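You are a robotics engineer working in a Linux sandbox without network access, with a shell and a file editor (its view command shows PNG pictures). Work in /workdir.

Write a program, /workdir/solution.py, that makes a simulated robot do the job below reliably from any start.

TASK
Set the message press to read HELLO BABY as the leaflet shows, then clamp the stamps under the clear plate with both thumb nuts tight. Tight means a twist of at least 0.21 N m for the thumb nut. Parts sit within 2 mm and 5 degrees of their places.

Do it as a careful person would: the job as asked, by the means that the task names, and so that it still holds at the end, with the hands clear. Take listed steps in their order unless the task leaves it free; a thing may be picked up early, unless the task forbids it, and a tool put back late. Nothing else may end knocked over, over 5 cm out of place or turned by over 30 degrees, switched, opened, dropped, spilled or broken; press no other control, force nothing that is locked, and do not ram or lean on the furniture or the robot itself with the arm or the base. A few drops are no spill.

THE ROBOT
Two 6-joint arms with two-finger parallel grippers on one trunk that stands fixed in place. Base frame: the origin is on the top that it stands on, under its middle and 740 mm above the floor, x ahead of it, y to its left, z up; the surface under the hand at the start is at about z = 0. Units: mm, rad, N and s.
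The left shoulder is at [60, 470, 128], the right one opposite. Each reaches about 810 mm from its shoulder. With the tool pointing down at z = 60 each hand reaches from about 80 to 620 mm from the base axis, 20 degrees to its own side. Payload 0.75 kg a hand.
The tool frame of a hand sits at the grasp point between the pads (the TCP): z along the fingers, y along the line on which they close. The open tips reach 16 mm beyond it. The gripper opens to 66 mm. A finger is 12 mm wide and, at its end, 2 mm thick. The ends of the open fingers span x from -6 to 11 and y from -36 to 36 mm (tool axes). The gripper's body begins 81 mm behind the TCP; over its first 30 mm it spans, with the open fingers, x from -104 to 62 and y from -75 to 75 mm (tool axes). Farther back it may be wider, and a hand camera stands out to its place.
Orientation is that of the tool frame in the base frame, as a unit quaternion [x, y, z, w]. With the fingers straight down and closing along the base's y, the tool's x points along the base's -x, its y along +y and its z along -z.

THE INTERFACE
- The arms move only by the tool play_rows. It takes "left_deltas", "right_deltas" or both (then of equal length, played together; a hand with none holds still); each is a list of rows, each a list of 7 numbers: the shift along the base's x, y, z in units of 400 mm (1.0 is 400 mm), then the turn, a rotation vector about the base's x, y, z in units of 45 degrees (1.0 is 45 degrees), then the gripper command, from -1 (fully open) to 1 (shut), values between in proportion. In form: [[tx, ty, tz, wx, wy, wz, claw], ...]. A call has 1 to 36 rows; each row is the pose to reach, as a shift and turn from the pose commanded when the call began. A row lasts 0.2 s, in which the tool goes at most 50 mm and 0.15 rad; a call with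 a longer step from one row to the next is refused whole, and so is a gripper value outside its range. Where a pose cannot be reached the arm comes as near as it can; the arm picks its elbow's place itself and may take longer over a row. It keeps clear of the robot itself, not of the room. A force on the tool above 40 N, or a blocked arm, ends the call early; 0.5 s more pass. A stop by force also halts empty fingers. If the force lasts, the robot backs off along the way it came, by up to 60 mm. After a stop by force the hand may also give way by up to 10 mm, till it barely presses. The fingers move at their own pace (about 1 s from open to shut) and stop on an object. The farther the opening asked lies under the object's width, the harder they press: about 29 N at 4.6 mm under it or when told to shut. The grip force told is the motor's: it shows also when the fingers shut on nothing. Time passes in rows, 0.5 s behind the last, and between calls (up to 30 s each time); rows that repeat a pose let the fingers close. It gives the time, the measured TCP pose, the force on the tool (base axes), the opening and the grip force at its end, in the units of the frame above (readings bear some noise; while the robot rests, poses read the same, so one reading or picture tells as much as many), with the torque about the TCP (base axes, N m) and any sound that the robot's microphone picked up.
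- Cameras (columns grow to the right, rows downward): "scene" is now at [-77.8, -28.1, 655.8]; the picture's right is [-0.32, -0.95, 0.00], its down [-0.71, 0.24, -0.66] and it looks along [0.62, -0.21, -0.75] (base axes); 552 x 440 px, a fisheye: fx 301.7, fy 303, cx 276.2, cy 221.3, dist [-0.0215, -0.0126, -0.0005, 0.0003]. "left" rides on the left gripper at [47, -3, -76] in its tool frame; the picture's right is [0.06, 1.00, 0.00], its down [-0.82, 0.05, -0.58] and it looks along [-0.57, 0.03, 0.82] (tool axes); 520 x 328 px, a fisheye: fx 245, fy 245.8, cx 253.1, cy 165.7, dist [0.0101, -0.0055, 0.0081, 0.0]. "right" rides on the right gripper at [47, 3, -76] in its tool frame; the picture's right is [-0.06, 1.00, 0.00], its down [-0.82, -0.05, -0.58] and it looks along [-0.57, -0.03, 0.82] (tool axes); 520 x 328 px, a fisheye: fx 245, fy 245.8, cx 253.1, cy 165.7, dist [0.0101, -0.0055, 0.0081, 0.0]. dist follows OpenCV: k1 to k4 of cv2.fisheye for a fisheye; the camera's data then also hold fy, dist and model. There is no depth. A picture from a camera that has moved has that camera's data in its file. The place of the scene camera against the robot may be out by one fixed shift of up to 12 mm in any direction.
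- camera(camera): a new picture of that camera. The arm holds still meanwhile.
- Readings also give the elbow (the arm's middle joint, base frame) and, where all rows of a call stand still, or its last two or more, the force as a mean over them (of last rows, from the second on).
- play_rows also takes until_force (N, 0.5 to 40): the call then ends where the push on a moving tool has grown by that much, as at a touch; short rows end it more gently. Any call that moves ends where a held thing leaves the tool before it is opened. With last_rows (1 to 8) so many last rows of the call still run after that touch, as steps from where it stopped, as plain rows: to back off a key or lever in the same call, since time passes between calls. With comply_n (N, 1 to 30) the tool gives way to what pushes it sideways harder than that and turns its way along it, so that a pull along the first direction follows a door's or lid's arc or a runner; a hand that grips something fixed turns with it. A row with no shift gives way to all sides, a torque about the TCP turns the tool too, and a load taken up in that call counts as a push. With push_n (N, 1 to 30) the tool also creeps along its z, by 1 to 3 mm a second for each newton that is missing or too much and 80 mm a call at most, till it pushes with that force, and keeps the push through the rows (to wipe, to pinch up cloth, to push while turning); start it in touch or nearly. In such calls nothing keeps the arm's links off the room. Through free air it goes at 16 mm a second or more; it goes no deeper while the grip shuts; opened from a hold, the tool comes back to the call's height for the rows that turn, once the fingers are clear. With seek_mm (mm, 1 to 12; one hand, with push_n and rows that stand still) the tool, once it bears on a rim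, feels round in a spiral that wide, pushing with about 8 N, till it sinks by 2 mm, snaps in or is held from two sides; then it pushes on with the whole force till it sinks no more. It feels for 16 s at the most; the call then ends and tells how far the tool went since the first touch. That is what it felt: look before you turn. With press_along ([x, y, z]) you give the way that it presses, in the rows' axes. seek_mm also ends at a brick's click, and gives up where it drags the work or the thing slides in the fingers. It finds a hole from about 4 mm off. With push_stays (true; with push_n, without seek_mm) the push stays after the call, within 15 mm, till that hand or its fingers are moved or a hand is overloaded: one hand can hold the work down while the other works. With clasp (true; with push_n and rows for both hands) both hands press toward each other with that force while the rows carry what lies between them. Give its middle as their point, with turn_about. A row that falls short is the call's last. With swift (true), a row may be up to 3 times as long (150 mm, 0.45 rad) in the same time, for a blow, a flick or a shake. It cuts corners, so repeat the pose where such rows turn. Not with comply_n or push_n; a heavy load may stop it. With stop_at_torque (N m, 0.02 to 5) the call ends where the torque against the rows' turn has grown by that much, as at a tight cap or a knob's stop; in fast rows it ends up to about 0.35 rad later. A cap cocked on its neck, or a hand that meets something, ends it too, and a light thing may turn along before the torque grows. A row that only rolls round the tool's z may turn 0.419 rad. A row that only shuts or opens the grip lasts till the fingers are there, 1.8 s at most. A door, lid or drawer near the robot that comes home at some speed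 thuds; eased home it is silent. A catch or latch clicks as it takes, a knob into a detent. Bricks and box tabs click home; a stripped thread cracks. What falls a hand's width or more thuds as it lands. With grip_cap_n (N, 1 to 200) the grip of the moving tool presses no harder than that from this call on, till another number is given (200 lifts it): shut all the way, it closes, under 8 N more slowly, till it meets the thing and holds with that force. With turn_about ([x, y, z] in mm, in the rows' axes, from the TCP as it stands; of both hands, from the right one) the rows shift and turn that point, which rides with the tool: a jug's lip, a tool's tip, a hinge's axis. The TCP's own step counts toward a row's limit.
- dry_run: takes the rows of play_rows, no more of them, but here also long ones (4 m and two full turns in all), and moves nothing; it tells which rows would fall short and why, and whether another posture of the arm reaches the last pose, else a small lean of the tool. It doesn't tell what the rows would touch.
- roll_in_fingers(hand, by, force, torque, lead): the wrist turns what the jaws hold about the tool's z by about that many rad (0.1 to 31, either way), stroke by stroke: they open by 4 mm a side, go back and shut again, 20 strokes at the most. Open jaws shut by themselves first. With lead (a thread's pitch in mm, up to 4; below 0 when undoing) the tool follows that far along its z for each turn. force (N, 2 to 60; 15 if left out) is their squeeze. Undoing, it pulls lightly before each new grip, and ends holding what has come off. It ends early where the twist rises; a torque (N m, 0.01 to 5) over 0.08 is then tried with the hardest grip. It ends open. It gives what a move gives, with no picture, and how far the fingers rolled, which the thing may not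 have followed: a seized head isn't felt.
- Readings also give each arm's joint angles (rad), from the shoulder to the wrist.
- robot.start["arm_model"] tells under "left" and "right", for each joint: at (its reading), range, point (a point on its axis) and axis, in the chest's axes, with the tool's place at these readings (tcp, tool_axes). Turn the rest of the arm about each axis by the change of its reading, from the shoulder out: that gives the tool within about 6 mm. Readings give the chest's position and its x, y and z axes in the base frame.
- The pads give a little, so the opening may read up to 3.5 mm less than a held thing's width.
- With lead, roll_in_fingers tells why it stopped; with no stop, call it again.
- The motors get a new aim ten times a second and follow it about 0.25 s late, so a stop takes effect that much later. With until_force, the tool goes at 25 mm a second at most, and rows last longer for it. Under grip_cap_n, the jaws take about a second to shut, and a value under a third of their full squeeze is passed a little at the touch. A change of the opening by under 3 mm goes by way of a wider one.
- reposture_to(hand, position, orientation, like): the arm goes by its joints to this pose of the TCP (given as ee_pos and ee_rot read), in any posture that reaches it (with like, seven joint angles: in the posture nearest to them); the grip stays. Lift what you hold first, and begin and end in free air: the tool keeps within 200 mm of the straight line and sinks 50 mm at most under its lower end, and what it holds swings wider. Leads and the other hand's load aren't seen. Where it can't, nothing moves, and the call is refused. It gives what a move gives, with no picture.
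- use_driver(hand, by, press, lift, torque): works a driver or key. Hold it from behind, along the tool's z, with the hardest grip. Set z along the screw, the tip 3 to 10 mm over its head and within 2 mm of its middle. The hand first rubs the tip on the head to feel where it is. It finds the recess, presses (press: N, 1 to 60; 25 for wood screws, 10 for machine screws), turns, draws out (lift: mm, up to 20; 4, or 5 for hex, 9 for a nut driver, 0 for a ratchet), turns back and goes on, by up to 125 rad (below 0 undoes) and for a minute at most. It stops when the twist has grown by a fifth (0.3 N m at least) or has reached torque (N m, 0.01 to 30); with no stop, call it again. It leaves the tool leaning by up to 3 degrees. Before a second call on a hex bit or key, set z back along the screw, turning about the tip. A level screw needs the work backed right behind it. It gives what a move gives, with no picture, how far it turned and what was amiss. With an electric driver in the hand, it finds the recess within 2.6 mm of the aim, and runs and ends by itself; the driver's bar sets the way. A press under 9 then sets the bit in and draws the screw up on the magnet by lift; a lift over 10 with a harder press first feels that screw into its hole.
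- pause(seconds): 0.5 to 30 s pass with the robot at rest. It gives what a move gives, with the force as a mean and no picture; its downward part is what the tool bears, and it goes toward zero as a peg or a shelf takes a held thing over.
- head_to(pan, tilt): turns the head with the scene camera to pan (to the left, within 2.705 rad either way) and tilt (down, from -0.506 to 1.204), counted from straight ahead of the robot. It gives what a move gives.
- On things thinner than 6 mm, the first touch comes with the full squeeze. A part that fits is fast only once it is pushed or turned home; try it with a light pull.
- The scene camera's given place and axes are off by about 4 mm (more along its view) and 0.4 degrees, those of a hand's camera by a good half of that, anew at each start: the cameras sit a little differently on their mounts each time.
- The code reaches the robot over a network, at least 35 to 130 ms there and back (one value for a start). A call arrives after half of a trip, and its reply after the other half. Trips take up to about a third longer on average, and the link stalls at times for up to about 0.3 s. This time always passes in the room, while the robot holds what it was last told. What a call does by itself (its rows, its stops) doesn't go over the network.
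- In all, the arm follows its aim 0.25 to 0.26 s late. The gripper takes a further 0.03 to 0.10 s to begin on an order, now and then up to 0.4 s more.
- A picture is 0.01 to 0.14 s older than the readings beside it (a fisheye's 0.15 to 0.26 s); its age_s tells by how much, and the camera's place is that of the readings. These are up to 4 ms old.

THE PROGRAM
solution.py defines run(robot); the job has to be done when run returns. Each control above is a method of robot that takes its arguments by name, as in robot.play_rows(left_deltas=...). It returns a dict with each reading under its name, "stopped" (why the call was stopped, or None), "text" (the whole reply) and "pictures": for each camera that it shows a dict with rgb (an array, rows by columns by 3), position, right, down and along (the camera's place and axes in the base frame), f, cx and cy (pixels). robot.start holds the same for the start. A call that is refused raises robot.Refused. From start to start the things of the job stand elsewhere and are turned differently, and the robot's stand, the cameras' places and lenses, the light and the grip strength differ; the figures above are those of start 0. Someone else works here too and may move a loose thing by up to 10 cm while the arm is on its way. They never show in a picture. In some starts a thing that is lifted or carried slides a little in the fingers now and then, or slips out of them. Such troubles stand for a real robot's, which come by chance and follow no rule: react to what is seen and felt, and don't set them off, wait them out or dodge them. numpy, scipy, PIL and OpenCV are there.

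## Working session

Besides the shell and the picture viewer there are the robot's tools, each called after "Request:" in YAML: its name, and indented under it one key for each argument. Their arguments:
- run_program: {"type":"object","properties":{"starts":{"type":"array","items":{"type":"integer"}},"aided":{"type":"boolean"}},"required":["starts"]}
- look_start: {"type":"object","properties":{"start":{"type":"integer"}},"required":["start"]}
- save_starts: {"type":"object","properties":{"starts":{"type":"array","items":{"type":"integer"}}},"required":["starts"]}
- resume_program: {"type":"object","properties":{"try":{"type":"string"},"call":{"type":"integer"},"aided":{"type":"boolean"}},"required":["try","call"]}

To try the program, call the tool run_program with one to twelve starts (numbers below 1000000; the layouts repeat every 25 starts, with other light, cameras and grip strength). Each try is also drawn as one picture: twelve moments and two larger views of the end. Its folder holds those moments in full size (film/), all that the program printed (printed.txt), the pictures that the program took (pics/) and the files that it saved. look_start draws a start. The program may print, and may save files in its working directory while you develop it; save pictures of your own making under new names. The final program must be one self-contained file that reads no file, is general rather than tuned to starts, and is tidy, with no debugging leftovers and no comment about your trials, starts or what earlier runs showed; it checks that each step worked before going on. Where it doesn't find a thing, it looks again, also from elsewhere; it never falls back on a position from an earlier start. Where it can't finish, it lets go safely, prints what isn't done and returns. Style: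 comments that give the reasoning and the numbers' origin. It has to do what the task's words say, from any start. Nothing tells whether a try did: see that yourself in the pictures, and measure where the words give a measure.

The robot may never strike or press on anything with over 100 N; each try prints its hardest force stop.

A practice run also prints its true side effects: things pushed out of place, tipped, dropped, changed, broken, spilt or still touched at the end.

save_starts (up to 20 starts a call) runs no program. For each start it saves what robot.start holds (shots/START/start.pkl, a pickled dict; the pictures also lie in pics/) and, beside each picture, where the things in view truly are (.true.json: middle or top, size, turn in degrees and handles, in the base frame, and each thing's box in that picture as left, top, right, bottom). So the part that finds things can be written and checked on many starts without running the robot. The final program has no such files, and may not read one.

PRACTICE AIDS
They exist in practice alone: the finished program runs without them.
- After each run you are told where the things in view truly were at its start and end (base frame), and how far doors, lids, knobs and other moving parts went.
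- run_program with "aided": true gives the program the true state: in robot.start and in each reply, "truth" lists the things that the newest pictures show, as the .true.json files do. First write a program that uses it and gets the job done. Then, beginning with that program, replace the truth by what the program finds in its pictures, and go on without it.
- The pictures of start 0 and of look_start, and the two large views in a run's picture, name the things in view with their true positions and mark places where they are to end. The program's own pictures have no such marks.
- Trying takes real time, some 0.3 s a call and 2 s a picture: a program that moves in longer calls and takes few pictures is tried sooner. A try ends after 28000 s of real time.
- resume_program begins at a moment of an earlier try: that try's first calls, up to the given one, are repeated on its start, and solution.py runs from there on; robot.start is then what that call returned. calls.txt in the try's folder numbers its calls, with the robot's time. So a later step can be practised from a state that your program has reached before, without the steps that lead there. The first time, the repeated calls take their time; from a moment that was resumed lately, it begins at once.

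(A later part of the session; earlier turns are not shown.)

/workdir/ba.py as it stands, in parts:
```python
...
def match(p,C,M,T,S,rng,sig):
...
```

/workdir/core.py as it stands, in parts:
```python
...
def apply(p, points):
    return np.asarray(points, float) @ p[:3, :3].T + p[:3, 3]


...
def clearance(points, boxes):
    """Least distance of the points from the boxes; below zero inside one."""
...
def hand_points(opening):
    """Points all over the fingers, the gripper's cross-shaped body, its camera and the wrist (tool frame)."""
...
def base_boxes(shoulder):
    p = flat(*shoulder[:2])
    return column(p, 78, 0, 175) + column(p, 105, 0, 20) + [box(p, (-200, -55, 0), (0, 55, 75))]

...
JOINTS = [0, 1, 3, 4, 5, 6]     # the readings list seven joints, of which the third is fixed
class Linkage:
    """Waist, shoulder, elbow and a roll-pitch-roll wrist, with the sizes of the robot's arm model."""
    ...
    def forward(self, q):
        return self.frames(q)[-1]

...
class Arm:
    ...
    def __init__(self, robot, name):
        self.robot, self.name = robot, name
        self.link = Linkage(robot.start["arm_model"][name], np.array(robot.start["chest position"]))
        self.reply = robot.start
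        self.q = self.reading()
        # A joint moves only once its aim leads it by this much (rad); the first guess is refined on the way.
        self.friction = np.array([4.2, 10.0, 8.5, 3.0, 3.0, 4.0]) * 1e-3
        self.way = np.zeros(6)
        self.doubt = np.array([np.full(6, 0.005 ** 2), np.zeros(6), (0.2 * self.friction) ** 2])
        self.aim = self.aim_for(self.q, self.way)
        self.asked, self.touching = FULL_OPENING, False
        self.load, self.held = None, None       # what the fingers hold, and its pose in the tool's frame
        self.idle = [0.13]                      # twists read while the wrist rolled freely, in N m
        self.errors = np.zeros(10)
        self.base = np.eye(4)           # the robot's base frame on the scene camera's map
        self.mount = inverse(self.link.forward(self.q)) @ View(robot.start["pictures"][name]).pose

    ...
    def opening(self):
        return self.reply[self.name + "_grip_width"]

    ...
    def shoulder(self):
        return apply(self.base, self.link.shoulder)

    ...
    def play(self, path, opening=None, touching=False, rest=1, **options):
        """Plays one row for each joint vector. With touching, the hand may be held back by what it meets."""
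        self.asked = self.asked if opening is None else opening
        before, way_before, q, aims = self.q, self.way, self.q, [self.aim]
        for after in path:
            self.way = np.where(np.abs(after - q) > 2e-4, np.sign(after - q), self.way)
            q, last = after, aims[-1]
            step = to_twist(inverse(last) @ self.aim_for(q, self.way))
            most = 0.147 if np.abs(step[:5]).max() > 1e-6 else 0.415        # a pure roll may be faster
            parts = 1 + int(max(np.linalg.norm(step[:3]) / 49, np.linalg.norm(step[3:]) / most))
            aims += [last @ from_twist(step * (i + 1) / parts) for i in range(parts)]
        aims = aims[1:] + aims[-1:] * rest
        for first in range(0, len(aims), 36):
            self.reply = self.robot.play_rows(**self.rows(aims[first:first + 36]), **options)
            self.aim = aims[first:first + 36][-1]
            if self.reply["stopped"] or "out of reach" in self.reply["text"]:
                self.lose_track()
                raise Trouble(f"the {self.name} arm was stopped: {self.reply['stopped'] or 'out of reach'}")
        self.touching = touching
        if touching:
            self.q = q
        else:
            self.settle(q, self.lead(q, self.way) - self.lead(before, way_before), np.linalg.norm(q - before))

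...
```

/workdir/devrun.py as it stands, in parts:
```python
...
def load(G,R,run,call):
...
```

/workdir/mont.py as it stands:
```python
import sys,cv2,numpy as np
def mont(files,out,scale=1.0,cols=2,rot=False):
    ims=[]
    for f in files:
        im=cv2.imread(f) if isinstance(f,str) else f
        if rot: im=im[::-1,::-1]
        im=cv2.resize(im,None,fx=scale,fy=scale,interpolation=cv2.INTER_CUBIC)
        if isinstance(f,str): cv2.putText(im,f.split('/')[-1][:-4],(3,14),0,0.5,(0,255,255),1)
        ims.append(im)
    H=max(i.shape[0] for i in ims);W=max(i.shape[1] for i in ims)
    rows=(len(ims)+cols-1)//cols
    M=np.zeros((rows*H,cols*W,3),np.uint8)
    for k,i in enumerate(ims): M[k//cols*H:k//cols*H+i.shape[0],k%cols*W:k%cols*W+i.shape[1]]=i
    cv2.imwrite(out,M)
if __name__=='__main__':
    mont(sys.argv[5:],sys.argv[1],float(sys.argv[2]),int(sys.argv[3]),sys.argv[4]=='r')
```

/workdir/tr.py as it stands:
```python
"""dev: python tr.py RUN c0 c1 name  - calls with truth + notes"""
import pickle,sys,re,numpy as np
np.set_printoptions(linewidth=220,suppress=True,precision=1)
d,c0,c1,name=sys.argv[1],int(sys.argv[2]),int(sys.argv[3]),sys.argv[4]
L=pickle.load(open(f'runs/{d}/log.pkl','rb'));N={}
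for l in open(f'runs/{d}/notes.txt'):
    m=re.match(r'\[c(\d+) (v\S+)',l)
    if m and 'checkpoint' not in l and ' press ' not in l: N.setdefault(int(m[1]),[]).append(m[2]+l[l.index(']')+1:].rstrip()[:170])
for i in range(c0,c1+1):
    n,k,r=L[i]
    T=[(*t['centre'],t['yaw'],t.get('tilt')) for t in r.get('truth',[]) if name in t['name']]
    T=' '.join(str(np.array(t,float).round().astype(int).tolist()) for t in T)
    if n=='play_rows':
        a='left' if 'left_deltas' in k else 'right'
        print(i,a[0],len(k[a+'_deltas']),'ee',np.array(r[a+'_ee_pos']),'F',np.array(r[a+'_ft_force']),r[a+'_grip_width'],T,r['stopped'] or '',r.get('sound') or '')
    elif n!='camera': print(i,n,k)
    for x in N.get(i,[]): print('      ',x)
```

```bash
cd /workdir; python tr.py 018_start61 98 160 "letter l" | cut -c1-200; python - <<'EOF'
import pickle
for d,cs in (('018_start61',(128,157,267)),('018_start66',(143,148))):
    L=pickle.load(open(f'/workdir/runs/{d}/log.pkl','rb'))
    for c in cs:
        n,k,r=L[c];a='left' if 'left_deltas' in k else 'right'
        print(d,c,r[a+'_ee_pos'],r[a+'_joint angles'],[l for l in r['text'].split('\n') if 'reach' in l])
EOF
```

```text
98 r 3 ee [221.   47.1  40.2] F [1.1 0.4 2.9] 24.9 [202, 163, 11, 49, 0] [154, -366, 11, -130, 0]  
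       v38   load 0.81 0.82 [ 0.08 -0.28  0.16 -8.98 -4.74  3.11] 24.9
       v38 insert [-0.13  0.38  2.12  2.87 -5.71  1.77] 4.66
100 r 2 ee [221.   47.1  39.8] F [1.1 0.9 2.3] 24.9 [202, 163, 11, 49, 0] [154, -366, 11, -130, 0]  
       v39   load 0.82 0.83 [ 0.03  0.02 -0.11 -2.6   1.24 -3.61] 24.9
       v39 insert [-0.09  0.32  1.67  0.46 -3.89 -1.56] 4.66
102 r 2 ee [220.4  45.4  37.7] F [-2.2 -7.4  0.6] 34.1 [202, 163, 11, 49, 0] [154, -366, 11, -130, 0]  
103 r 5 ee [220.7  46.9  72.8] F [ 0.7  1.8 -3.9] 34.1 [202, 163, 11, 49, 0] [154, -366, 11, -130, 0]  
       v40 seated? stamp E E 0.97 0.82 [ 0.29  0.28 -0.24 11.07  3.04  0.02]
       v40 MOVE stamp L [ 155.53 -369.91    0.08] right 3.35 40.7 True [217.33  17.27]
105 r 15 ee [ 166.8 -364.5   82.9] F [ 2.6  4.4 -0.6] 40.8 [202, 163, 11, 49, 0] [154, -366, 11, -130, 0]  
106 r 5 ee [ 165.3 -365.3   57.2] F [1.4 0.  2.1] 40.8 [202, 163, 11, 49, 0] [154, -366, 11, -130, 0]  
       v41   upright L L 0.95 0.7 0.23
       v41 measure stamp L [ 0.17  0.63 -0.03  7.08  3.87 27.54]
108 r 5 ee [ 165.6 -364.1   35.2] F [-1.5  2.8  2.5] 40.8 [202, 163, 11, 49, 0] [154, -366, 11, -130, 0]  
       v41   lower 4.18 0.19 2.5
109 r 3 ee [ 165.8 -364.5   31. ] F [0.2 0.8 3.1] 40.8 [202, 163, 11, 49, 0] [154, -366, 11, -130, 0]  
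       v41   lower -0.0 0.2 3.1
110 r 2 ee [ 165.6 -364.8   30.5] F [-1.1  1.4  3.5] 24.7 [202, 163, 11, 49, 0] [155, -366, 11, -129, 0]  
       v41 gripped stamp L 24.7 -0.26
111 r 5 ee [ 165.9 -365.5   58.3] F [ 0.8  0.2 -4.4] 24.7 [202, 163, 11, 49, 0] [154, -366, 39, -129, 0]  
       v42   load 0.75 0.88 [  0.19   3.3   -1.46 136.09  -0.48   5.93] 24.7
       v42 TROUBLE the right arm does not reach [217.  25.  60.]
113 r 2 ee [ 166.  -365.3   58.5] F [ 0.3  0.  -4. ] 24.7 [202, 163, 11, 49, 0] [155, -366, 39, -129, 0]  
114 r 11 ee [ 187.3 -351.1   96.2] F [-0.4 -3.1 -2. ] 24.7 [202, 163, 11, 49, 0] [178, -358, 76, -90, 7]  
115 r 5 ee [ 186.8 -350.1   54.1] F [ 1.4 -0.1  2.8] 24.7 [202, 163, 11, 49, 0] [178, -357, 34, -90, 7]  
       v43   load 0.84 0.83 [-0.01  0.04 -0.43 -1.8  -1.29 -6.8 ] 24.7
117 r 5 ee [ 188.2 -349.2   31.5] F [0.  0.9 5. ] 24.7 [202, 163, 11, 49, 0] [179, -357, 12, -90, 7]  
       v43   down 1 -1.07
118 r 3 ee [ 188.3 -349.3   31.3] F [-3.4  0.4 19.1] 24.7 [202, 163, 11, 49, 0] [180, -357, 11, -90, 7]  
       v43   down 4 1.92
119 r 3 ee [ 188.7 -349.2   31.1] F [-5.4 -1.3 29.5] 24.7 [202, 163, 11, 49, 0] [180, -357, 11, -90, 7]  
       v43   down 7 4.67
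120 r 3 ee [ 189.1 -349.2   31.3] F [-1.7 -1.7  3.4] 24.7 [202, 163, 11, 49, 0] [180, -357, 12, -90, 7]  
121 r 2 ee [ 189.5 -348.3   30.9] F [-1.5 -1.9 -0.1] 33.9 [202, 163, 11, 49, 0] [183, -363, 11, -92, 20]  
122 r 5 ee [ 188.6 -350.9   63.4] F [-0.3  0.1 -4.2] 33.9 [202, 163, 11, 49, 0] [182, -363, 11, -91, 20]  
       v43 MOVE stamp L [ 181.92 -360.27   -1.92] right 2.23 40.7 True [217.33  17.27]
123 r 8 ee [ 186.5 -357.1   78.7] F [1.7 4.3 1.3] 40.8 [202, 163, 11, 49, 0] [182, -363, 11, -91, 20]  
124 r 5 ee [ 184.9 -357.8   55. ] F [-0.6  0.3  2.7] 40.8 [202, 163, 11, 49, 0] [182, -363, 11, -91, 20]  
       v44   upright L L 0.96 0.57 0.14
       v44 measure stamp L [  3.55  -9.06  -0.13   3.59   5.5  -10.97]
126 r 4 ee [ 189.3 -366.3   56.5] F [ 1.4  3.4 -0.1] 40.8 [202, 163, 11, 49, 0] [182, -363, 11, -91, 20]  
       v45   upright L L 0.92 0.51 0.57
       v45 measure stamp L [-0.08  1.4  -5.78 10.12 -2.11 20.3 ]
128 r 5 ee [ 189.2 -366.6   43.6] F [-0.6  1.9  3.1] 40.8 [202, 163, 11, 49, 0] [182, -363, 11, -91, 20]  
       v45 TROUBLE the right arm was stopped: out of reach
129 r 2 ee [ 189.1 -366.7   43.4] F [-0.2  0.4  2.6] 40.8 [202, 163, 11, 49, 0] [182, -363, 11, -91, 20]  
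130 r 5 ee [ 187.8 -368.9   76.7] F [ 0.1  0.4 -3.3] 40.8 [202, 163, 11, 49, 0] [182, -363, 11, -91, 20]  
       v45 MOVE stamp L [ 185.41 -367.92    0.07] right 3.3 40.7 True [217.33  17.27]
131 r 36 ee [ 189.5 -373.7   78.7] F [ 2.5  2.2 -0.1] 40.8 [202, 163, 11, 49, 0] [182, -363, 11, -91, 20]  
132 r 5 ee [ 188.3 -371.    57.3] F [ 0.9 -1.5  2.7] 40.8 [202, 163, 11, 49, 0] [182, -363, 11, -91, 20]  
       v46   upright L L 0.97 0.82 18.28
       v46 measure stamp L [ -3.72   4.51   0.29 266.32 159.44  -0.61]
       v46 MOVE stamp L [202.77 160.82   0.05] left 3.62 40.7 True [217.33  17.27]
134 r 18 ee [ 289.2 -480.2  225.6] F [-4.3  1.1 -3.2] 65.7 [202, 163, 11, 49, 0] [182, -363, 11, -91, 20]  
135 l 14 ee [203.5 161.9  80.5] F [-1.5  5.5 -0.7] 40.9 [202, 163, 11, 49, 0] [182, -363, 11, -91, 20]  
136 l 5 ee [201.5 163.5  58. ] F [ 1.2 -2.   2.7] 40.9 [202, 163, 11, 49, 0] [182, -363, 11, -91, 20]  
       v47   upright L L 0.98 0.84 0.79
       v47 measure stamp L [  0.36   0.67  -0.29  -8.91 -10.3  -16.06]
138 l 5 ee [201.1 160.8  36.7] F [-0.5 -1.8  1.9] 40.9 [202, 163, 11, 49, 0] [182, -363, 11, -91, 20]  
       v47   lower 4.73 0.72 1.9
139 l 3 ee [200.8 160.7  31.6] F [0.6 1.8 4.9] 40.9 [202, 163, 11, 49, 0] [182, -363, 11, -91, 20]  
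       v47   lower -0.42 0.28 4.9
140 l 2 ee [199.9 160.6  31.2] F [ 0.6 -1.   5.8] 24.6 [202, 163, 11, 49, 0] [182, -363, 11, -91, 20]  
       v47 gripped stamp L 24.6 0.01
141 l 5 ee [199.  162.   57.3] F [-0.5  0.5 -4.7] 24.6 [201, 164, 37, 49, 1] [182, -363, 11, -91, 20]  
       v48   load 0.88 0.94 [ 0.1  -1.13  0.28 42.93 -1.49  5.5 ] 24.6
143 l 25 ee [214.7  17.3  93.6] F [-2.7  8.3 -0.7] 24.6 [217, 21, 73, -90, 1] [182, -363, 11, -91, 20]  
144 l 5 ee [213.9  14.7  62.5] F [-0.1 -0.6  3.8] 24.6 [217, 18, 42, -90, 2] [182, -363, 11, -91, 20]  
       v49   load 0.77 0.77 [-0.15 -0.13 -0.75 -6.87  5.35  2.74] 24.6
       v49 attempt 0 3.92
146 l 4 ee [214.   15.9  44. ] F [-0.4  0.4  2.3] 24.6 [217, 20, 23, -91, 1] [182, -363, 11, -91, 20]  
       v50   load 0.55 0.56 [ 0.01 -0.18 -0.02  7.81  3.51  1.49] 24.6
       v50 insert [-0.2  -0.07  1.12 15.29 -2.59 -2.67] 0.72
148 l 2 ee [213.9  15.7  43.1] F [ 0.7 -0.5  5.7] 24.6 [217, 20, 22, -91, 1] [182, -363, 11, -91, 20]  
       v51   load 0.52 0.52 [ 0.02  0.16  0.08  6.52 -0.32 -1.06] 24.6
       v51 insert [-0.13 -0.13 -0.08 21.73 -1.64 -3.88] 1.18
150 l 2 ee [214.2  14.8  43.2] F [ 1.3 -3.3  0.1] 34.1 [217, 20, 22, -91, 0] [182, -363, 11, -91, 20]  
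151 l 5 ee [213.9  16.7  75.5] F [-0.6 -0.6 -4.3] 34.1 [217, 20, 22, -91, 0] [182, -363, 11, -91, 20]  
       v52 seated? stamp L L 0.98 0.67 [-0.24 -0.25  0.01 -5.56  3.76  3.37]
       v52 MOVE stamp L [ 181.63 -363.45    3.18] right 4.57 40.7 True [217.23  -8.3 ]
153 l 19 ee [294.2 468.7 228.4] F [-4.9 -1.  -4.3] 66.0 [217, 20, 22, -91, 0] [182, -363, 11, -91, 20]  
154 r 17 ee [ 188.7 -376.    84.1] F [ 1.4 -2.7  2.7] 40.9 [217, 20, 22, -91, 0] [182, -363, 11, -91, 20]  
155 r 5 ee [ 188.9 -372.5   58.8] F [1.2 0.2 2.9] 40.9 [217, 20, 22, -91, 0] [182, -363, 11, -91, 20]  
       v53   upright L L 0.96 0.83 18.37
       v53 measure stamp L [-0.19 -1.41 -3.68 -0.29  3.46 -3.24]
157 r 5 ee [ 187.5 -372.7   47.6] F [0.2 1.9 2.5] 40.9 [217, 20, 22, -91, 0] [182, -363, 11, -91, 20]  
       v53 TROUBLE the right arm was stopped: out of reach
158 r 2 ee [ 187.6 -372.9   47.2] F [-0.9  1.   2.4] 40.9 [217, 20, 22, -91, 0] [182, -363, 11, -91, 20]  
159 r 5 ee [ 185.8 -375.    80.3] F [-0.1  0.9 -3.9] 40.9 [217, 20, 22, -91, 0] [182, -363, 11, -91, 20]  
       v53 MOVE stamp L [ 180.83 -363.82    3.21] right 6.1 40.7 True [217.23  -8.3 ]
160 r 7 ee [ 191.  -370.2   85.2] F [-1.7 -3.7 -1.9] 40.9 [217, 20, 22, -91, 0] [182, -363, 11, -91, 20]  
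018_start61 128 [189.2, -366.6, 43.6] [0.726, -0.424, 0.0, 2.649, -0.052, 0.934, -0.965] ["right hand out of reach, approached as far as the arm can: row 2 (row 2: the arm would meet the robot's body; short by 8.0 mm and 0.017 rad)"]
018_start61 157 [187.5, -372.7, 47.6] [0.539, -0.365, 0.0, 2.599, 0.103, 1.038, 1.874] ["right hand out of reach, approached as far as the arm can: row 2 (row 2: the arm would meet the robot's body; short by 6.0 mm and 0.0 rad)"]
018_start61 267 [192.0, 386.8, 82.8] [0.375, -0.471, 0.0, 2.543, 0.155, 1.211, 0.716] ["left hand out of reach, approached as far as the arm can: row 9 (row 9: the arm would meet the robot's body; short by 3.0 mm and 0.0 rad)"]
018_start66 143 [-20.6, 341.5, 86.4] [1.857, -0.339, 0.0, 2.47, 0.213, 1.351, 0.525] ["left hand out of reach, approached as far as the arm can: row 12 (row 12: the arm would meet the robot's body; short by 3.0 mm and 0.017 rad)"]
018_start66 148 [-36.5, 365.5, 75.6] [1.991, -0.337, 0.0, 2.522, 0.237, 1.316, -2.571] ["left hand out of reach, approached as far as the arm can: row 2 (row 2: the arm would meet the robot's body; short by 10.0 mm and 0.017 rad)"]
```

```bash
cd /workdir; cat > an50.py <<'EOF'
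import pickle,glob,re,numpy as np
np.set_printoptions(linewidth=220,suppress=True,precision=1)
exec(open('core.py').read());note=lambda *a:0
rows=[]
for d in sorted(glob.glob('runs/01[678]*')):
    L=pickle.load(open(d+'/log.pkl','rb'));S=L[0][2]
    if 'arm_model' not in S: continue
    K={n:Linkage(S['arm_model'][n],np.array(S['chest position'])) for n in('left','right')}
    for c,(n,k,r) in enumerate(L):
        if n!='play_rows':continue
        a='left' if 'left_deltas' in k else 'right';q=np.array(r[a+'_joint angles'])[JOINTS];p=K[a].forward(q)
        if np.hypot(*(p[:2,3]-K[a].shoulder[:2]))>260 and 'out of reach' not in r['text']: continue
        H=hand_points(round(r[a+'_grip_width']));P=apply(p,H);B=base_boxes(K[a].shoulder)
        g=[clearance(P[i:i+1],B) for i in range(len(P))] if clearance(P,B)<40 else None
        bad='out of reach' in r['text']
        if g is None:
            if bad: print('far',d,c,p[:3,3],r['text'][r['text'].index('out of reach'):][:150])
            continue
        i=int(np.argmin(g));rel=P[i]-K[a].shoulder*(1,1,0)
        rows.append((g[i],bad,d[5:],c,H[i],np.array([np.hypot(*rel[:2]),np.degrees(np.arctan2(rel[1],rel[0])),rel[2]]),np.degrees(K[a].hand*q[0]).round(),q[1:3]*57.3,re.findall(r'short by (\S+)',r['text'])))
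rows.sort(key=lambda x:x[0])
for r in rows[:70]: print(round(r[0],1),*r[1:])
for r in rows[70:]:
    if r[1]: print(round(r[0],1),*r[1:])
EOF
python an50.py
```

```text
4.7 False 018_start61 131 [-30. -75. -81.] [ 82.7  45.2 159.8] 40.0 [-30.9 148.3] []
6.6 False 018_start61 132 [-30. -75. -81.] [ 84.7  46.3 139.9] 41.0 [-27.1 150.5] []
7.0 False 017_start32 215 [  30.   75. -111.] [ 85.    1.  139.8] -3.0 [-22.6 154. ] []
7.0 False 017_start32 216 [  30.   75. -111.] [ 85.    1.  139.7] -3.0 [-22.5 154. ] []
7.3 False 017_start32 217 [  30.   75. -111.] [ 85.3   1.  167.8] -3.0 [-28.1 150.8] []
8.1 False 018_start61 130 [ 30.  75. -81.] [ 86.2  48.3 159.2] 41.0 [-29.5 147.8] []
8.5 False 017_start38 234 [  30.  -75. -111.] [ 88.5 -32.8 167.3] -32.0 [-26.7 150.3] []
8.5 False 017_start32 212 [ 30.  75. -81.] [ 86.6   2.7 163.9] -3.0 [-30.4 147.1] []
9.2 False 016_start33 60 [  62.   25. -111.] [ 89.3  57.7 167.8] 61.0 [-30.4 152.4] []
9.4 False 018_start61 159 [-30. -75. -81.] [ 88.5  36.2 171.5] 31.0 [-25.8 145.1] []
9.6 False 016_start30 127 [ 62.  22. -68.] [ 91.4 -61.5 106.7] -62.0 [-19.2 152.2] []
9.6 False 016_start30 128 [ 62.  22. -68.] [ 91.4 -61.5 106.7] -62.0 [-19.2 152.2] []
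9.7 False 017_start38 233 [ 30. -75. -81.] [ 89.6 -33.1 160.6] -32.0 [-30.  147.2] []
9.7 False 018_start61 129 [ 30.  75. -81.] [ 87.9  48.5 125.1] 42.0 [-24.3 151.9] []
9.8 False 017_start32 213 [ 30.  75. -81.] [ 87.8   2.2 139.5] -2.0 [-25.9 149.9] []
10.1 True 018_start61 128 [ 30.  75. -81.] [ 88.3  48.5 125.5] 42.0 [-24.3 151.8] ['8.0']
10.1 False 017_start38 238 [  30.  -75. -111.] [ 90.5 -31.7 169. ] -32.0 [-27.  149.8] []
10.1 False 018_start58 66 [  62.   25. -111.] [ 90.7  58.6 168. ] 62.0 [-29.7 152.1] []
10.6 False 018_start58 71 [  62.   25. -111.] [ 90.8  57.6 165.4] 61.0 [-29.8 152.5] []
10.7 False 018_start61 154 [-30. -75. -81.] [ 89.9  35.5 175.1] 31.0 [-26.2 144.4] []
10.7 False 016_start36 101 [ 30.  75. -81.] [ 93.5  71.6 136.6] 54.0 [-27.4 151.1] []
10.7 False 016_start33 63 [  62.   25. -111.] [ 91.   57.8 139.2] 62.0 [-24.9 155.6] []
10.8 False 018_start61 126 [ 30.  75. -81.] [ 89.1  49.6 138.4] 42.0 [-26.3 150.2] []
10.9 False 016_start36 104 [ 30.  75. -81.] [ 94.   71.  110.1] 54.0 [-22.  153.8] []
10.9 False 017_start38 237 [  30.  -75. -111.] [ 91.4 -31.7 140.2] -32.0 [-21.4 152.9] []
10.9 False 016_start33 62 [  62.   25. -111.] [ 91.2  57.7 140. ] 62.0 [-25.1 155.5] []
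11.0 False 017_start38 236 [  30.  -75. -111.] [ 91.5 -31.7 141.8] -32.0 [-21.5 152.7] []
11.1 True 018_start61 157 [-30. -75. -81.] [ 90.1  36.3 137.7] 31.0 [-20.9 148.9] ['6.0']
11.1 True 016_start36 184 [ 30.  75. -81.] [ 91.6 -13.5 163. ] -22.0 [-26.6 146.2] ['12.0']
11.1 False 016_start36 185 [ 30.  75. -81.] [ 91.6 -13.5 163. ] -22.0 [-26.6 146.2] []
11.1 False 018_start58 68 [  62.   25. -111.] [ 91.4  58.  142.9] 62.0 [-25.5 155.1] []
11.2 False 018_start61 158 [-30. -75. -81.] [ 90.2  36.4 137.6] 31.0 [-20.8 148.9] []
11.2 False 018_start58 70 [  62.   25. -111.] [ 91.5  58.  139. ] 61.0 [-24.6 155.5] []
11.3 False 016_start36 103 [ 30.  75. -81.] [ 94.5  70.9 110.1] 54.0 [-22.  153.7] []
11.5 False 018_start61 268 [ 30.  75. -81.] [ 91.5 -11.9 167.3] -22.0 [-27.  145.7] []
11.5 False 018_start58 65 [ 62.  25. -81.] [ 91.9  58.1 160.7] 62.0 [-33.2 149. ] []
11.5 True 018_start61 267 [ 30.  75. -81.] [ 91.5 -11.8 167.3] -21.0 [-27.  145.7] ['3.0']
12.1 False 016_start30 125 [ 62.  22. -68.] [ 94.3 -62.1 138.7] -61.0 [-22.6 147.8] []
12.2 False 018_start61 155 [-30. -75. -81.] [ 91.2  36.5 149.2] 31.0 [-22.4 147.4] []
12.3 False 018_start58 69 [  62.   25. -111.] [ 92.6  58.  140. ] 62.0 [-24.6 155.2] []
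12.8 False 017_start28 178 [ 30. -75. -81.] [ 94.3 -74.3 164.5] -91.0 [-29.8 146.9] []
13.1 False 018_start61 124 [ 30.  75. -81.] [ 92.5  55.1 136.5] 45.0 [-25.4 150. ] []
13.3 False 017_start41 142 [ 9.9 26.6  8.6] [ 119.3 -126.9   22.3] -107.0 [  1.6 142.7] []
13.4 False 017_start28 182 [ 30. -75. -81.] [ 94.9 -74.3 111.7] -91.0 [-21.4 153.3] []
13.5 False 017_start28 181 [ 30. -75. -81.] [ 95.1 -74.3 111.7] -91.0 [-21.5 153.3] []
13.8 False 017_start28 183 [  30.  -75. -111.] [ 95.1 -74.7 169. ] -92.0 [-27.1 150.4] []
14.0 False 018_start59 148 [ 62. -25. -81.] [ 96.5 -62.5 147.9] -74.0 [-24.6 149.2] []
14.3 False 018_start66 154 [ 9.  24.9 12.6] [ 119.9 -128.2   22.6] -107.0 [  0.4 142.8] []
14.4 True 018_start66 148 [-30. -75. -81.] [  95.8 -105.2  164. ] -114.0 [-19.3 144.5] ['10.0']
14.4 False 018_start66 149 [-30. -75. -81.] [  95.8 -105.2  164. ] -114.0 [-19.3 144.5] []
14.5 False 016_start41 159 [ 9.  24.9 12.6] [ 120.4 -127.7   20. ] -107.0 [  1.1 142.6] []
14.5 False 018_start59 145 [ 62. -25. -81.] [ 96.7 -62.  124.3] -73.0 [-20.1 151.7] []
14.6 False 016_start34 135 [ 62. -25. -81.] [ 95.9 -60.1 146.4] -73.0 [-24.3 149.5] []
14.7 False 018_start59 142 [ 62. -25. -81.] [ 95.8 -59.7 169.7] -72.0 [-27.9 146.7] []
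14.7 False 018_start59 147 [ 62. -25. -81.] [ 97.  -62.2 120.5] -73.0 [-19.2 152. ] []
14.7 False 016_start34 138 [ 62. -25. -81.] [ 96.3 -60.9 120.2] -73.0 [-19.7 152.3] []
14.7 False 018_start59 146 [ 62. -25. -81.] [ 97.  -62.2 120.9] -73.0 [-19.4 152. ] []
14.8 False 018_start66 155 [ 9.9 26.6  8.6] [ 120.6 -127.    23.4] -107.0 [  1.1 142.8] []
14.9 False 016_start34 137 [  9.  -24.9  12.6] [123.1 -76.8  21. ] -73.0 [-20.  152.3] []
15.1 False 018_start61 123 [ 30.  75. -81.] [ 94.2  54.  160.3] 45.0 [-28.5 146.7] []
15.2 False 017_start28 179 [ 30. -75. -81.] [ 96.9 -74.2 139.2] -91.0 [-24.7 149.6] []
15.2 False 016_start41 155 [-30. -75. -81.] [  96.4 -104.7  161.9] -114.0 [-19.  144.7] []
15.3 False 018_start66 147 [-30. -75. -81.] [  96.4 -104.6  169.9] -114.0 [-20.6 143.8] []
15.3 True 016_start41 154 [-30. -75. -81.] [  96.4 -104.7  161.9] -114.0 [-19.  144.7] ['9.0']
15.7 True 016_start41 142 [-30. -75. -81.] [  97.  -105.   161.1] -114.0 [-19.  144.7] ['6.0']
15.8 False 018_start59 143 [ 62. -25. -81.] [ 97.3 -60.4 145.5] -72.0 [-23.5 149.3] []
15.9 False 016_start41 143 [-30. -75. -81.] [  97.2 -105.1  160.7] -114.0 [-18.9 144.7] []
16.0 False 017_start41 135 [-30. -75. -81.] [  97.3 -105.   168.3] -114.0 [-20.1 143.8] []
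16.6 False 016_start41 149 [-30. -75. -81.] [  98.  -105.1  160.5] -114.0 [-18.3 144.5] []
17.0 True 016_start41 148 [-30. -75. -81.] [  98.4 -105.1  161. ] -114.0 [-18.3 144.4] ['6.0']
17.6 True 017_start41 136 [-30. -75. -81.] [  98.9 -104.8  161.4] -114.0 [-18.1 144.2] ['9.0']
23.2 True 016_start41 145 [ 30.  75. -81.] [ 103.9 -102.9  152.9] -113.0 [-15.9 144.4] ['3.0']
23.5 True 016_start41 151 [ 30.  75. -81.] [ 104.2 -103.3  146. ] -113.0 [-14.4 144.9] ['3.0']
28.6 True 017_start41 131 [ 30.  75. -81.] [107.9 -98.7 170.9] -109.0 [-18.9 141.9] ['9.0']
30.5 True 016_start41 139 [ 30.  75. -81.] [109.6 -98.1 171.9] -109.0 [-18.6 141.6] ['17.0']
30.6 True 018_start66 143 [ 30.  75. -81.] [109.1 -95.1 174.2] -106.0 [-19.4 141.5] ['3.0']
```

```bash
cd /workdir; python tr.py 018_start67 134 185 "letter o" | cut -c1-200
```

```text
       v48   load 0.77 0.77 [ 0.09 -0.03 -0.08  4.26 -3.57  5.35] 24.8
       v48 insert [ 1.16 -0.66  5.15 12.81 -0.99 12.59] 8.09
135 l 4 ee [262.7 -19.5  56.9] F [-0.4  0.3 -5.1] 24.8 [218, 155, 12, 142, 17]  
       v49   load 0.8 0.8 [-0.02 -0.08 -0.52 -5.97  1.06 -0.92] 24.8
       v49 attempt 1 4.28
137 l 4 ee [262.3 -20.6  47.4] F [ 0.7 -2.   2.5] 24.8 [218, 155, 12, 142, 17]  
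       v50   load 0.71 0.71 [ 0.05  0.04  0.21  1.68 -1.93 -2.26] 24.8
       v50 insert [ 0.32  0.04  4.9   0.94 -7.12  0.51] 1.47
139 l 3 ee [262.1 -20.3  44.9] F [ 0.7 -1.4  2.9] 24.8 [218, 155, 12, 142, 17]  
       v51   load 0.6 0.6 [ 0.11 -0.14 -0.03 -0.25 -5.08  0.78] 24.8
       v51 insert [  0.28   0.08   2.14   1.57 -14.73  -0.7 ] 2.25
141 l 2 ee [262.1 -20.3  44.6] F [ 0.7 -0.6  2.8] 24.8 [218, 155, 12, 142, 17]  
       v52   load 0.65 0.65 [  0.24  -0.2    0.02  -4.02 -11.57  -1.9 ] 24.8
       v52 insert [  0.52  -0.11   1.89  -1.91 -27.28  -2.97] 1.2
143 l 2 ee [261.  -19.9  42.5] F [ 0.5 -1.5  2.8] 33.9 [218, 155, 12, 142, 17]  
144 l 5 ee [261.5 -20.1  76.7] F [-0.3  0.3 -4.2] 33.9 [218, 155, 12, 142, 17]  
       v53 seated? stamp L L 0.97 0.83 [ 0.06  0.12  0.07  4.21 -1.66 -0.08]
       v53 MOVE stamp O [216.46 168.06   0.11] left 2.62 35.7 True [268.09 -21.54]
146 l 12 ee [216.  144.5  81. ] F [ 2.6 -6.9 -1.4] 35.6 [218, 155, 12, 142, 17]  
147 l 5 ee [214.9 145.3  59.3] F [ 0.4 -1.3  3.3] 35.6 [218, 155, 12, 142, 17]  
       v54   upright O O 0.95 0.55 1.12
       v54 measure stamp O [ -0.48  -0.4    1.44  -3.23  -1.42 -25.3 ]
149 l 5 ee [213.5 143.4  38.1] F [ 1.8 -1.1  2.4] 35.6 [218, 155, 12, 142, 17]  
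       v54   lower 5.59 1.59 2.4
150 l 3 ee [212.8 143.5  31.8] F [ 1.2 -0.2  2.2] 35.6 [218, 155, 12, 142, 17]  
       v54   lower -1.98 -0.39 2.2
151 l 2 ee [213.1 143.5  31.4] F [ 1.7 -1.5  4.7] 24.8 [217, 155, 12, 140, 18]  
       v54 gripped stamp O 24.8 -0.62
152 l 5 ee [212.5 143.5  61.2] F [ 0.1  0.8 -4.9] 24.8 [216, 154, 42, 140, 18]  
       v55   load 0.46 0.88 [   0.22   -8.28    1.85 -381.16    1.69    3.2 ] 24.8
       v55 TROUBLE the left arm does not reach [268. -28.  58.]
154 l 2 ee [212.6 143.2  61.5] F [-0.3  1.3 -4. ] 24.8 [216, 154, 42, 140, 18]  
155 l 13 ee [113.5 131.   88.1] F [-0.2  6.1 -0.4] 24.8 [118, 150, 74, 90, 5]  
156 l 5 ee [116.5 132.4  48.2] F [-0.8 -1.2  2.9] 24.8 [121, 152, 34, 90, 5]  
       v56   load 0.85 0.78 [-0.1  -0.18 -0.4  -5.5  -1.18 22.97] 24.8
158 l 5 ee [114.6 131.2  25.9] F [1.3 0.7 2.7] 24.8 [119, 151, 12, 89, 6]  
       v56   down 1 0.43
159 l 3 ee [114.5 131.2  25.8] F [ 0.2 -2.4  9.9] 24.8 [119, 151, 12, 88, 6]  
       v56   down 4 3.3
160 l 2 ee [113.7 129.5  25.9] F [-0.3 -2.2 -2.9] 24.8 [119, 149, 12, 88, 5]  
161 l 2 ee [113.2 129.   26. ] F [ 0.6  0.  -3.2] 34.0 [119, 150, 11, 88, 0]  
162 l 5 ee [113.1 132.4  58.7] F [-0.1  1.3 -4.2] 34.0 [119, 150, 11, 88, 0]  
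       v56 MOVE stamp O [119.65 158.63  -0.34] left 1.18 40.7 True [268.09 -21.54]
163 l 31 ee [114.7 138.8  80.3] F [ 0.3 -6.5 -0.1] 40.8 [119, 150, 11, 88, 0]  
164 l 5 ee [113.9 138.9  57.8] F [ 0.6 -0.9  3.7] 40.8 [119, 150, 11, 88, 0]  
       v57   upright O O 0.97 0.88 0.25
       v57 measure stamp O [ -0.27   2.04  -0.81  -0.82   1.4  -42.76]
166 l 5 ee [112.2 141.9  34.9] F [ 0.7 -0.3  2.8] 40.8 [119, 150, 11, 88, 0]  
       v57   lower 4.5 0.5 2.8
167 l 3 ee [111.7 141.3  29.4] F [ 0.8 -0.4  3.1] 40.8 [119, 150, 11, 88, 0]  
       v57   lower -1.21 -0.72 3.1
168 l 2 ee [111.5 141.6  29. ] F [-0.1 -1.7  3.5] 24.9 [118, 151, 11, 88, 0]  
       v57 gripped stamp O 24.9 -0.95
169 l 5 ee [111.8 141.4  56.4] F [ 0.1  0.5 -4.9] 24.9 [117, 150, 38, 87, 0]  
       v58   load 0.91 0.91 [-0.22 -0.44  1.24 -3.14  9.09 -2.01] 24.9
171 l 30 ee [260.9 -46.5  91.5] F [-3.5  7.9 -0.7] 24.9 [266, -31, 74, -89, 0]  
172 l 5 ee [261.3 -47.   57.2] F [ 0.3 -2.6  2.2] 24.9 [267, -32, 40, -90, 0]  
       v59   load 0.88 0.88 [-0.12 -0.16  0.03  1.7   4.1  -0.69] 24.9
       v59 attempt 0 2.23
174 l 4 ee [261.9 -46.4  43.6] F [ 0.3 -1.1  3.2] 24.9 [268, -31, 26, -90, 0]  
       v60   load 0.77 0.77 [-0.16  0.17 -0.02  3.21  6.25 -7.6 ] 24.9
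       v60 insert [-0.46  0.36  3.19  7.45 11.25 -4.95] 2.05
176 l 3 ee [262.1 -46.   40.1] F [ 1.3 -2.9  2.3] 24.9 [267, -31, 23, -90, 0]  
       v61   load 0.61 0.61 [ 0.02 -0.04 -0.23 -5.34  0.49  8.5 ] 24.9
       v61 insert [-0.33  0.04 -0.74  3.23  7.6   1.2 ] 0.51
178 l 2 ee [262.1 -45.9  39.9] F [ 1.6 -3.9  2.8] 24.9 [268, -31, 22, -90, 0]  
       v62   load 0.61 0.61 [ 0.13 -0.29  0.21 -7.73 -6.4  10.16] 24.9
       v62 insert [-0.21 -0.24 -0.81 -4.42  1.13 11.13] 0.51
180 l 2 ee [262.4 -44.6  39.3] F [-1.9  4.9  0.8] 33.6 [268, -31, 22, -90, 0]  
181 l 5 ee [262.3 -44.3  74.3] F [-0.9  0.7 -4.2] 33.6 [268, -31, 22, -90, 0]  
       v63 seated? stamp O O 0.97 0.81 [ 0.02  0.02 -0.21 -2.86  0.57  0.12]
       v63 MOVE stamp B [419.76 143.03   0.07] left 1.15 40.7 True [224.42  68.07]
183 l 13 ee [419.1 120.1  80.4] F [ 3.4 -3.7 -1.7] 40.9 [268, -31, 22, -90, 0]  
184 l 5 ee [421.5 122.4  61.1] F [ 0.9 -1.9  2.5] 40.9 [268, -31, 22, -90, 0]  
       v64   upright B B 0.96 0.91 0.74
       v64 measure stamp B [  0.73  -0.92  -1.74   4.04 -12.32  17.48]
```

```bash
cd /workdir; grep -n "c11[01] " runs/018_start61/notes.txt | cut -c1-200; cat an35.py; python an35.py 018_start61 41 42 43
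```

```text
104:[c110 v41 t196] gripped stamp L 24.7 -0.26
from vw import *
R=Run(sys.argv[1]);ims=[]
for i in map(int,sys.argv[2:]):
    v=R.view(i);a=R.arm(i);c=v.project(apply(inverse(a.mount),[TIPS]))[0]
    ims.append(draw(v,crop=(c,70),s=3,label=str(i)))
mont(ims,'v/a.png',1,3)
```

View /workdir/v/a.png

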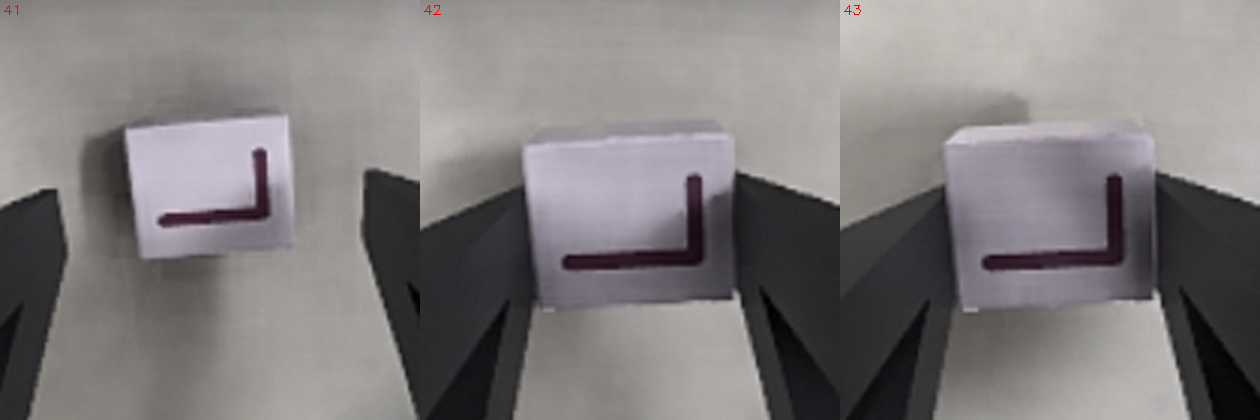

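```bash
cd /workdir; cat > an51.py <<'EOF'
import pickle,glob,re,numpy as np
np.set_printoptions(linewidth=220,suppress=True,precision=1)
tot=0
for d in sorted(glob.glob('runs/01[78]*')):
    L=None
    for l in open(d+'/notes.txt'):
        m=re.match(r'\[c(\d+) v(\S+) \S+\] +(\S+)(.*)',l);c=int(m[1])
        if m[3]=='MOVE': cur=m[4].split('[')[0].strip()
        if m[3]=='load':
            tot+=1
            v=np.array(re.findall(r'-?\d+\.?\d*',m[4]),float)
            if v[1]>v[0]+0.08 and np.abs(v[5:7]).max()>50:
                L=L or pickle.load(open(d+'/log.pkl','rb'))
                r=L[c][2];a=L[c][1]['camera'];ee=np.array(L[c-1][2][a+'_ee_pos'])
                T=min(r.get('truth',[]) or L[c-1][2]['truth'],key=lambda t:np.linalg.norm(t['centre']-ee+(0,0,15)))
                print(d[5:],c,m[2],cur,v,T['name'],T.get('tilt'))
print(tot)
EOF
python an51.py; cat vw.py
```

```text
017_start35 156 56 stamp [  0.4   0.6   0.1   3.3   0.4 311.3 -10.4   8.5  24.9] letter l stamp 90
017_start35 222 69 stamp [ 0.6  0.9 -0.2  3.8 -4.4 65.8 -1.3 -0.2 24.5] letter l stamp 88
017_start35 448 135 nut [  0.7   0.9   0.4  -1.1  -4.  -73.5 -29.3  -0.2  25. ] thumb nut 4
017_start42 171 55 stamp L [ 0.8  0.9  0.2  0.2  0.1 56.1 -5.1  6.7 25. ] letter l stamp 1
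017_start42 188 61 stamp O [   0.4    0.9    0.1   -7.8    0.6 -259.5    2.8   -0.1   24.8] letter o stamp 16
017_start47 189 70 stamp A [  0.6   0.8   0.1  -0.    6.7 106.8  -0.8 -13.8  24.7] letter a stamp 1
018_start59 243 86 stamp [   0.8    0.9   -0.    -3.    -0.9 -146.4    0.9   -1.2   24.8] letter y stamp 1
018_start61 112 42 stamp L [  0.8   0.9   0.2   3.3  -1.5 136.1  -0.5   5.9  24.7] letter l stamp 0
018_start67 153 55 stamp O [   0.5    0.9    0.2   -8.3    1.9 -381.2    1.7    3.2   24.8] letter o stamp 18
1426
"""dev: rebuild the Views of a run"""
import os; os.environ['OMP_NUM_THREADS']='1'
from core import *; import core,pickle,sys
from mont import mont
np.set_printoptions(linewidth=220,suppress=True,precision=2)
core.note=lambda *a:None
class Fake:
    def __init__(s,st): s.start=st
class Run:
    def __init__(s,d):
        s.L=pickle.load(open(f'runs/{d}/log.pkl','rb'));s.D=pickle.load(open(f'runs/{d}/views.pkl','rb'));s.press=s.D['press'];s.n=len(s.D['views'])
    def arm(s,i):
        d=s.D['views'][i];a=Arm(Fake(s.L[0][2]),d['arm']);a.mount,a.q,a.base,a.errors=d['mount'],d['q'],d['base'],d['errors'];return a
    def view(s,i):
        d=s.D['views'][i];v=View(s.L[d['call']][2]['pictures'][d['arm']]);v.pose=d['pose'];s.arm(i).mask_fingers(v,d['opening']);return v
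    def truth(s):
        T={}
        for n,k,r in s.L:
            for t in r.get('truth',[]): T[(t['name'],tuple(t['centre']))]=t
        return list(T.values())
def draw(v,samples_list=(),crop=None,s=1,label=None):
    im=np.clip(v.rgb[...,::-1],0,255).astype(np.uint8);x0=y0=0
    if crop is not None:
        c,r=crop;x0,y0=int(c[0])-r,int(c[1])-r;im=cv2.copyMakeBorder(im,400,400,400,400,0)[y0+400:y0+400+2*r,x0+400:x0+400+2*r]
    im=cv2.resize(im,None,fx=s,fy=s,interpolation=cv2.INTER_CUBIC)
    for pts,col in samples_list:
        for u in v.project(pts[:,:3]): cv2.circle(im,(int((u[0]-x0+.5)*s),int((u[1]-y0+.5)*s)),1,col,-1)
    if label: cv2.putText(im,label,(3,14),0,.45,(0,0,255),1)
    return im
if __name__=='__main__':
    R=Run(sys.argv[1]);sc=float(sys.argv[2]);cols=int(sys.argv[3])
    mont([draw(R.view(int(i)),s=sc,label=i) for i in sys.argv[4:]],'v/a.png',1,cols)
```

```bash
cd /workdir; cat > an52.py <<'EOF'
import pickle,glob,re,numpy as np
np.set_printoptions(linewidth=220,suppress=True,precision=1)
n=0
for d in sorted(glob.glob('runs/01[5678]*')):
    k=9
    for l in open(d+'/notes.txt'):
        m=re.match(r'\[c(\d+) v(\S+) \S+\] +(\S+)(.*)',l);c=int(m[1])
        if m[3]=='MOVE': cur=m[4].split('[')[0].strip()
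        if m[3]=='gripped': k=0
        if m[3]=='load':
            k+=1
            v=np.array(re.findall(r'-?\d+\.?\d*',m[4]),float)
            if k==2:
                n+=1
                if len(v)==9 and (np.linalg.norm(v[2:5])>1.8 or np.abs(v[5:8]).max()>45): print(d[5:],c,m[2],cur,v)
    L=pickle.load(open(d+'/log.pkl','rb'))
    for c,(nm,kw,r) in enumerate(L):
        if r.get('stopped') and 'torque' not in r['stopped']: print('STOP',d,c,r['stopped'][:150])
        if r.get('sound') and 'click' not in str(r['sound']): print('SOUND',d,c,r['sound'])
print(n)
EOF
python an52.py; ls runs/018_start60
```

```text
016_start25 253 96 plate [ 0.9  0.9 -0.  -0.2 -5.3 -7.4  8.6 22.6 26.9]
016_start30 131 52 stamp O [  0.6   0.8  -3.2   0.   -0.5   3.5 169.1  -3.3  20.6]
016_start36 95 38 stamp L [   0.7    0.8    0.1   -3.5    2.7 -155.9    0.2   -9.7   25. ]
016_start37 254 94 nut [ 0.9  0.9 -0.7 -0.4 -3.   3.8 -4.5 -0.5 25.4]
016_start39 117 48 stamp L [ 0.8  0.8  0.1 -0.3 -2.5 -3.7  8.4  2.4 24.7]
016_start39 270 101 nut [ 0.9  0.9 -0.1  0.2 -1.9 26.9  8.9 -2.8 25.3]
016_start39 373 119 nut [ 0.9  0.9 -0.1  0.2 -2.  23.7  7.9  1.7 25.3]
016_start40 79 32 stamp E [  0.8   0.9   0.2  -0.2  -2.1 -35.1  -4.8   3.6  25. ]
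016_start40 119 45 stamp L [ 0.9  0.8  0.1 -0.5 -1.8  5.9 -6.3 15.2 24.7]
016_start40 132 50 stamp O [  0.8   0.8   0.   -0.4  -2.  -16.3   3.2   1.4  24.8]
016_start40 157 61 stamp B [ 0.9  0.9 -0.2 -0.2 -2.  -8.9  7.2 -0.2 24.8]
016_start41 76 31 stamp H [  0.6   0.8  -2.6   0.1  -1.4   3.5 143.7  -1.1  20.9]
016_start42 181 71 stamp B [  0.8   0.9   0.1  -0.2  -2.4 -14.6   4.1  -4.2  24.8]
016_start42 201 79 stamp A [ 0.8  0.8  0.   0.3 -2.  15.3  0.1 -1.7 24.6]
016_start42 239 95 stamp Y [ 0.3  0.8  0.1 -1.5  7.8 14.3 -6.3 -3.8 24.9]
016_start42 341 136 nut [  0.9   1.   -0.3  -0.1  -2.1 -13.1  28.3  -0.3  25.2]
017_start32 204 74 stamp A [ 0.9  0.9  0.   0.2 -5.1  2.   0.2 -0.5 24.8]
017_start35 124 47 stamp [ 0.7  0.7 -0.1  2.7  0.1 29.8  4.2  0.5 24.8]
017_start35 160 57 stamp [ 0.6  0.5  0.6  1.6 -1.6  1.3 -9.6  8.3 24.9]
017_start35 222 69 stamp [ 0.6  0.9 -0.2  3.8 -4.4 65.8 -1.3 -0.2 24.5]
017_start35 370 109 stamp B [ 0.8  0.8  0.  -0.3 -1.9 -4.5  0.7  7.9 24.9]
017_start35 448 135 nut [  0.7   0.9   0.4  -1.1  -4.  -73.5 -29.3  -0.2  25. ]
017_start42 156 52 stamp [ 0.9  0.8  0.2  1.9  0.5  8.   0.9  1.4 24.9]
018_start59 243 86 stamp [   0.8    0.9   -0.    -3.    -0.9 -146.4    0.9   -1.2   24.8]
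541
calls.txt
check.pkl
film
film.png
log.pkl
notes.txt
pics
printed.txt
solution.py
views.pkl
```

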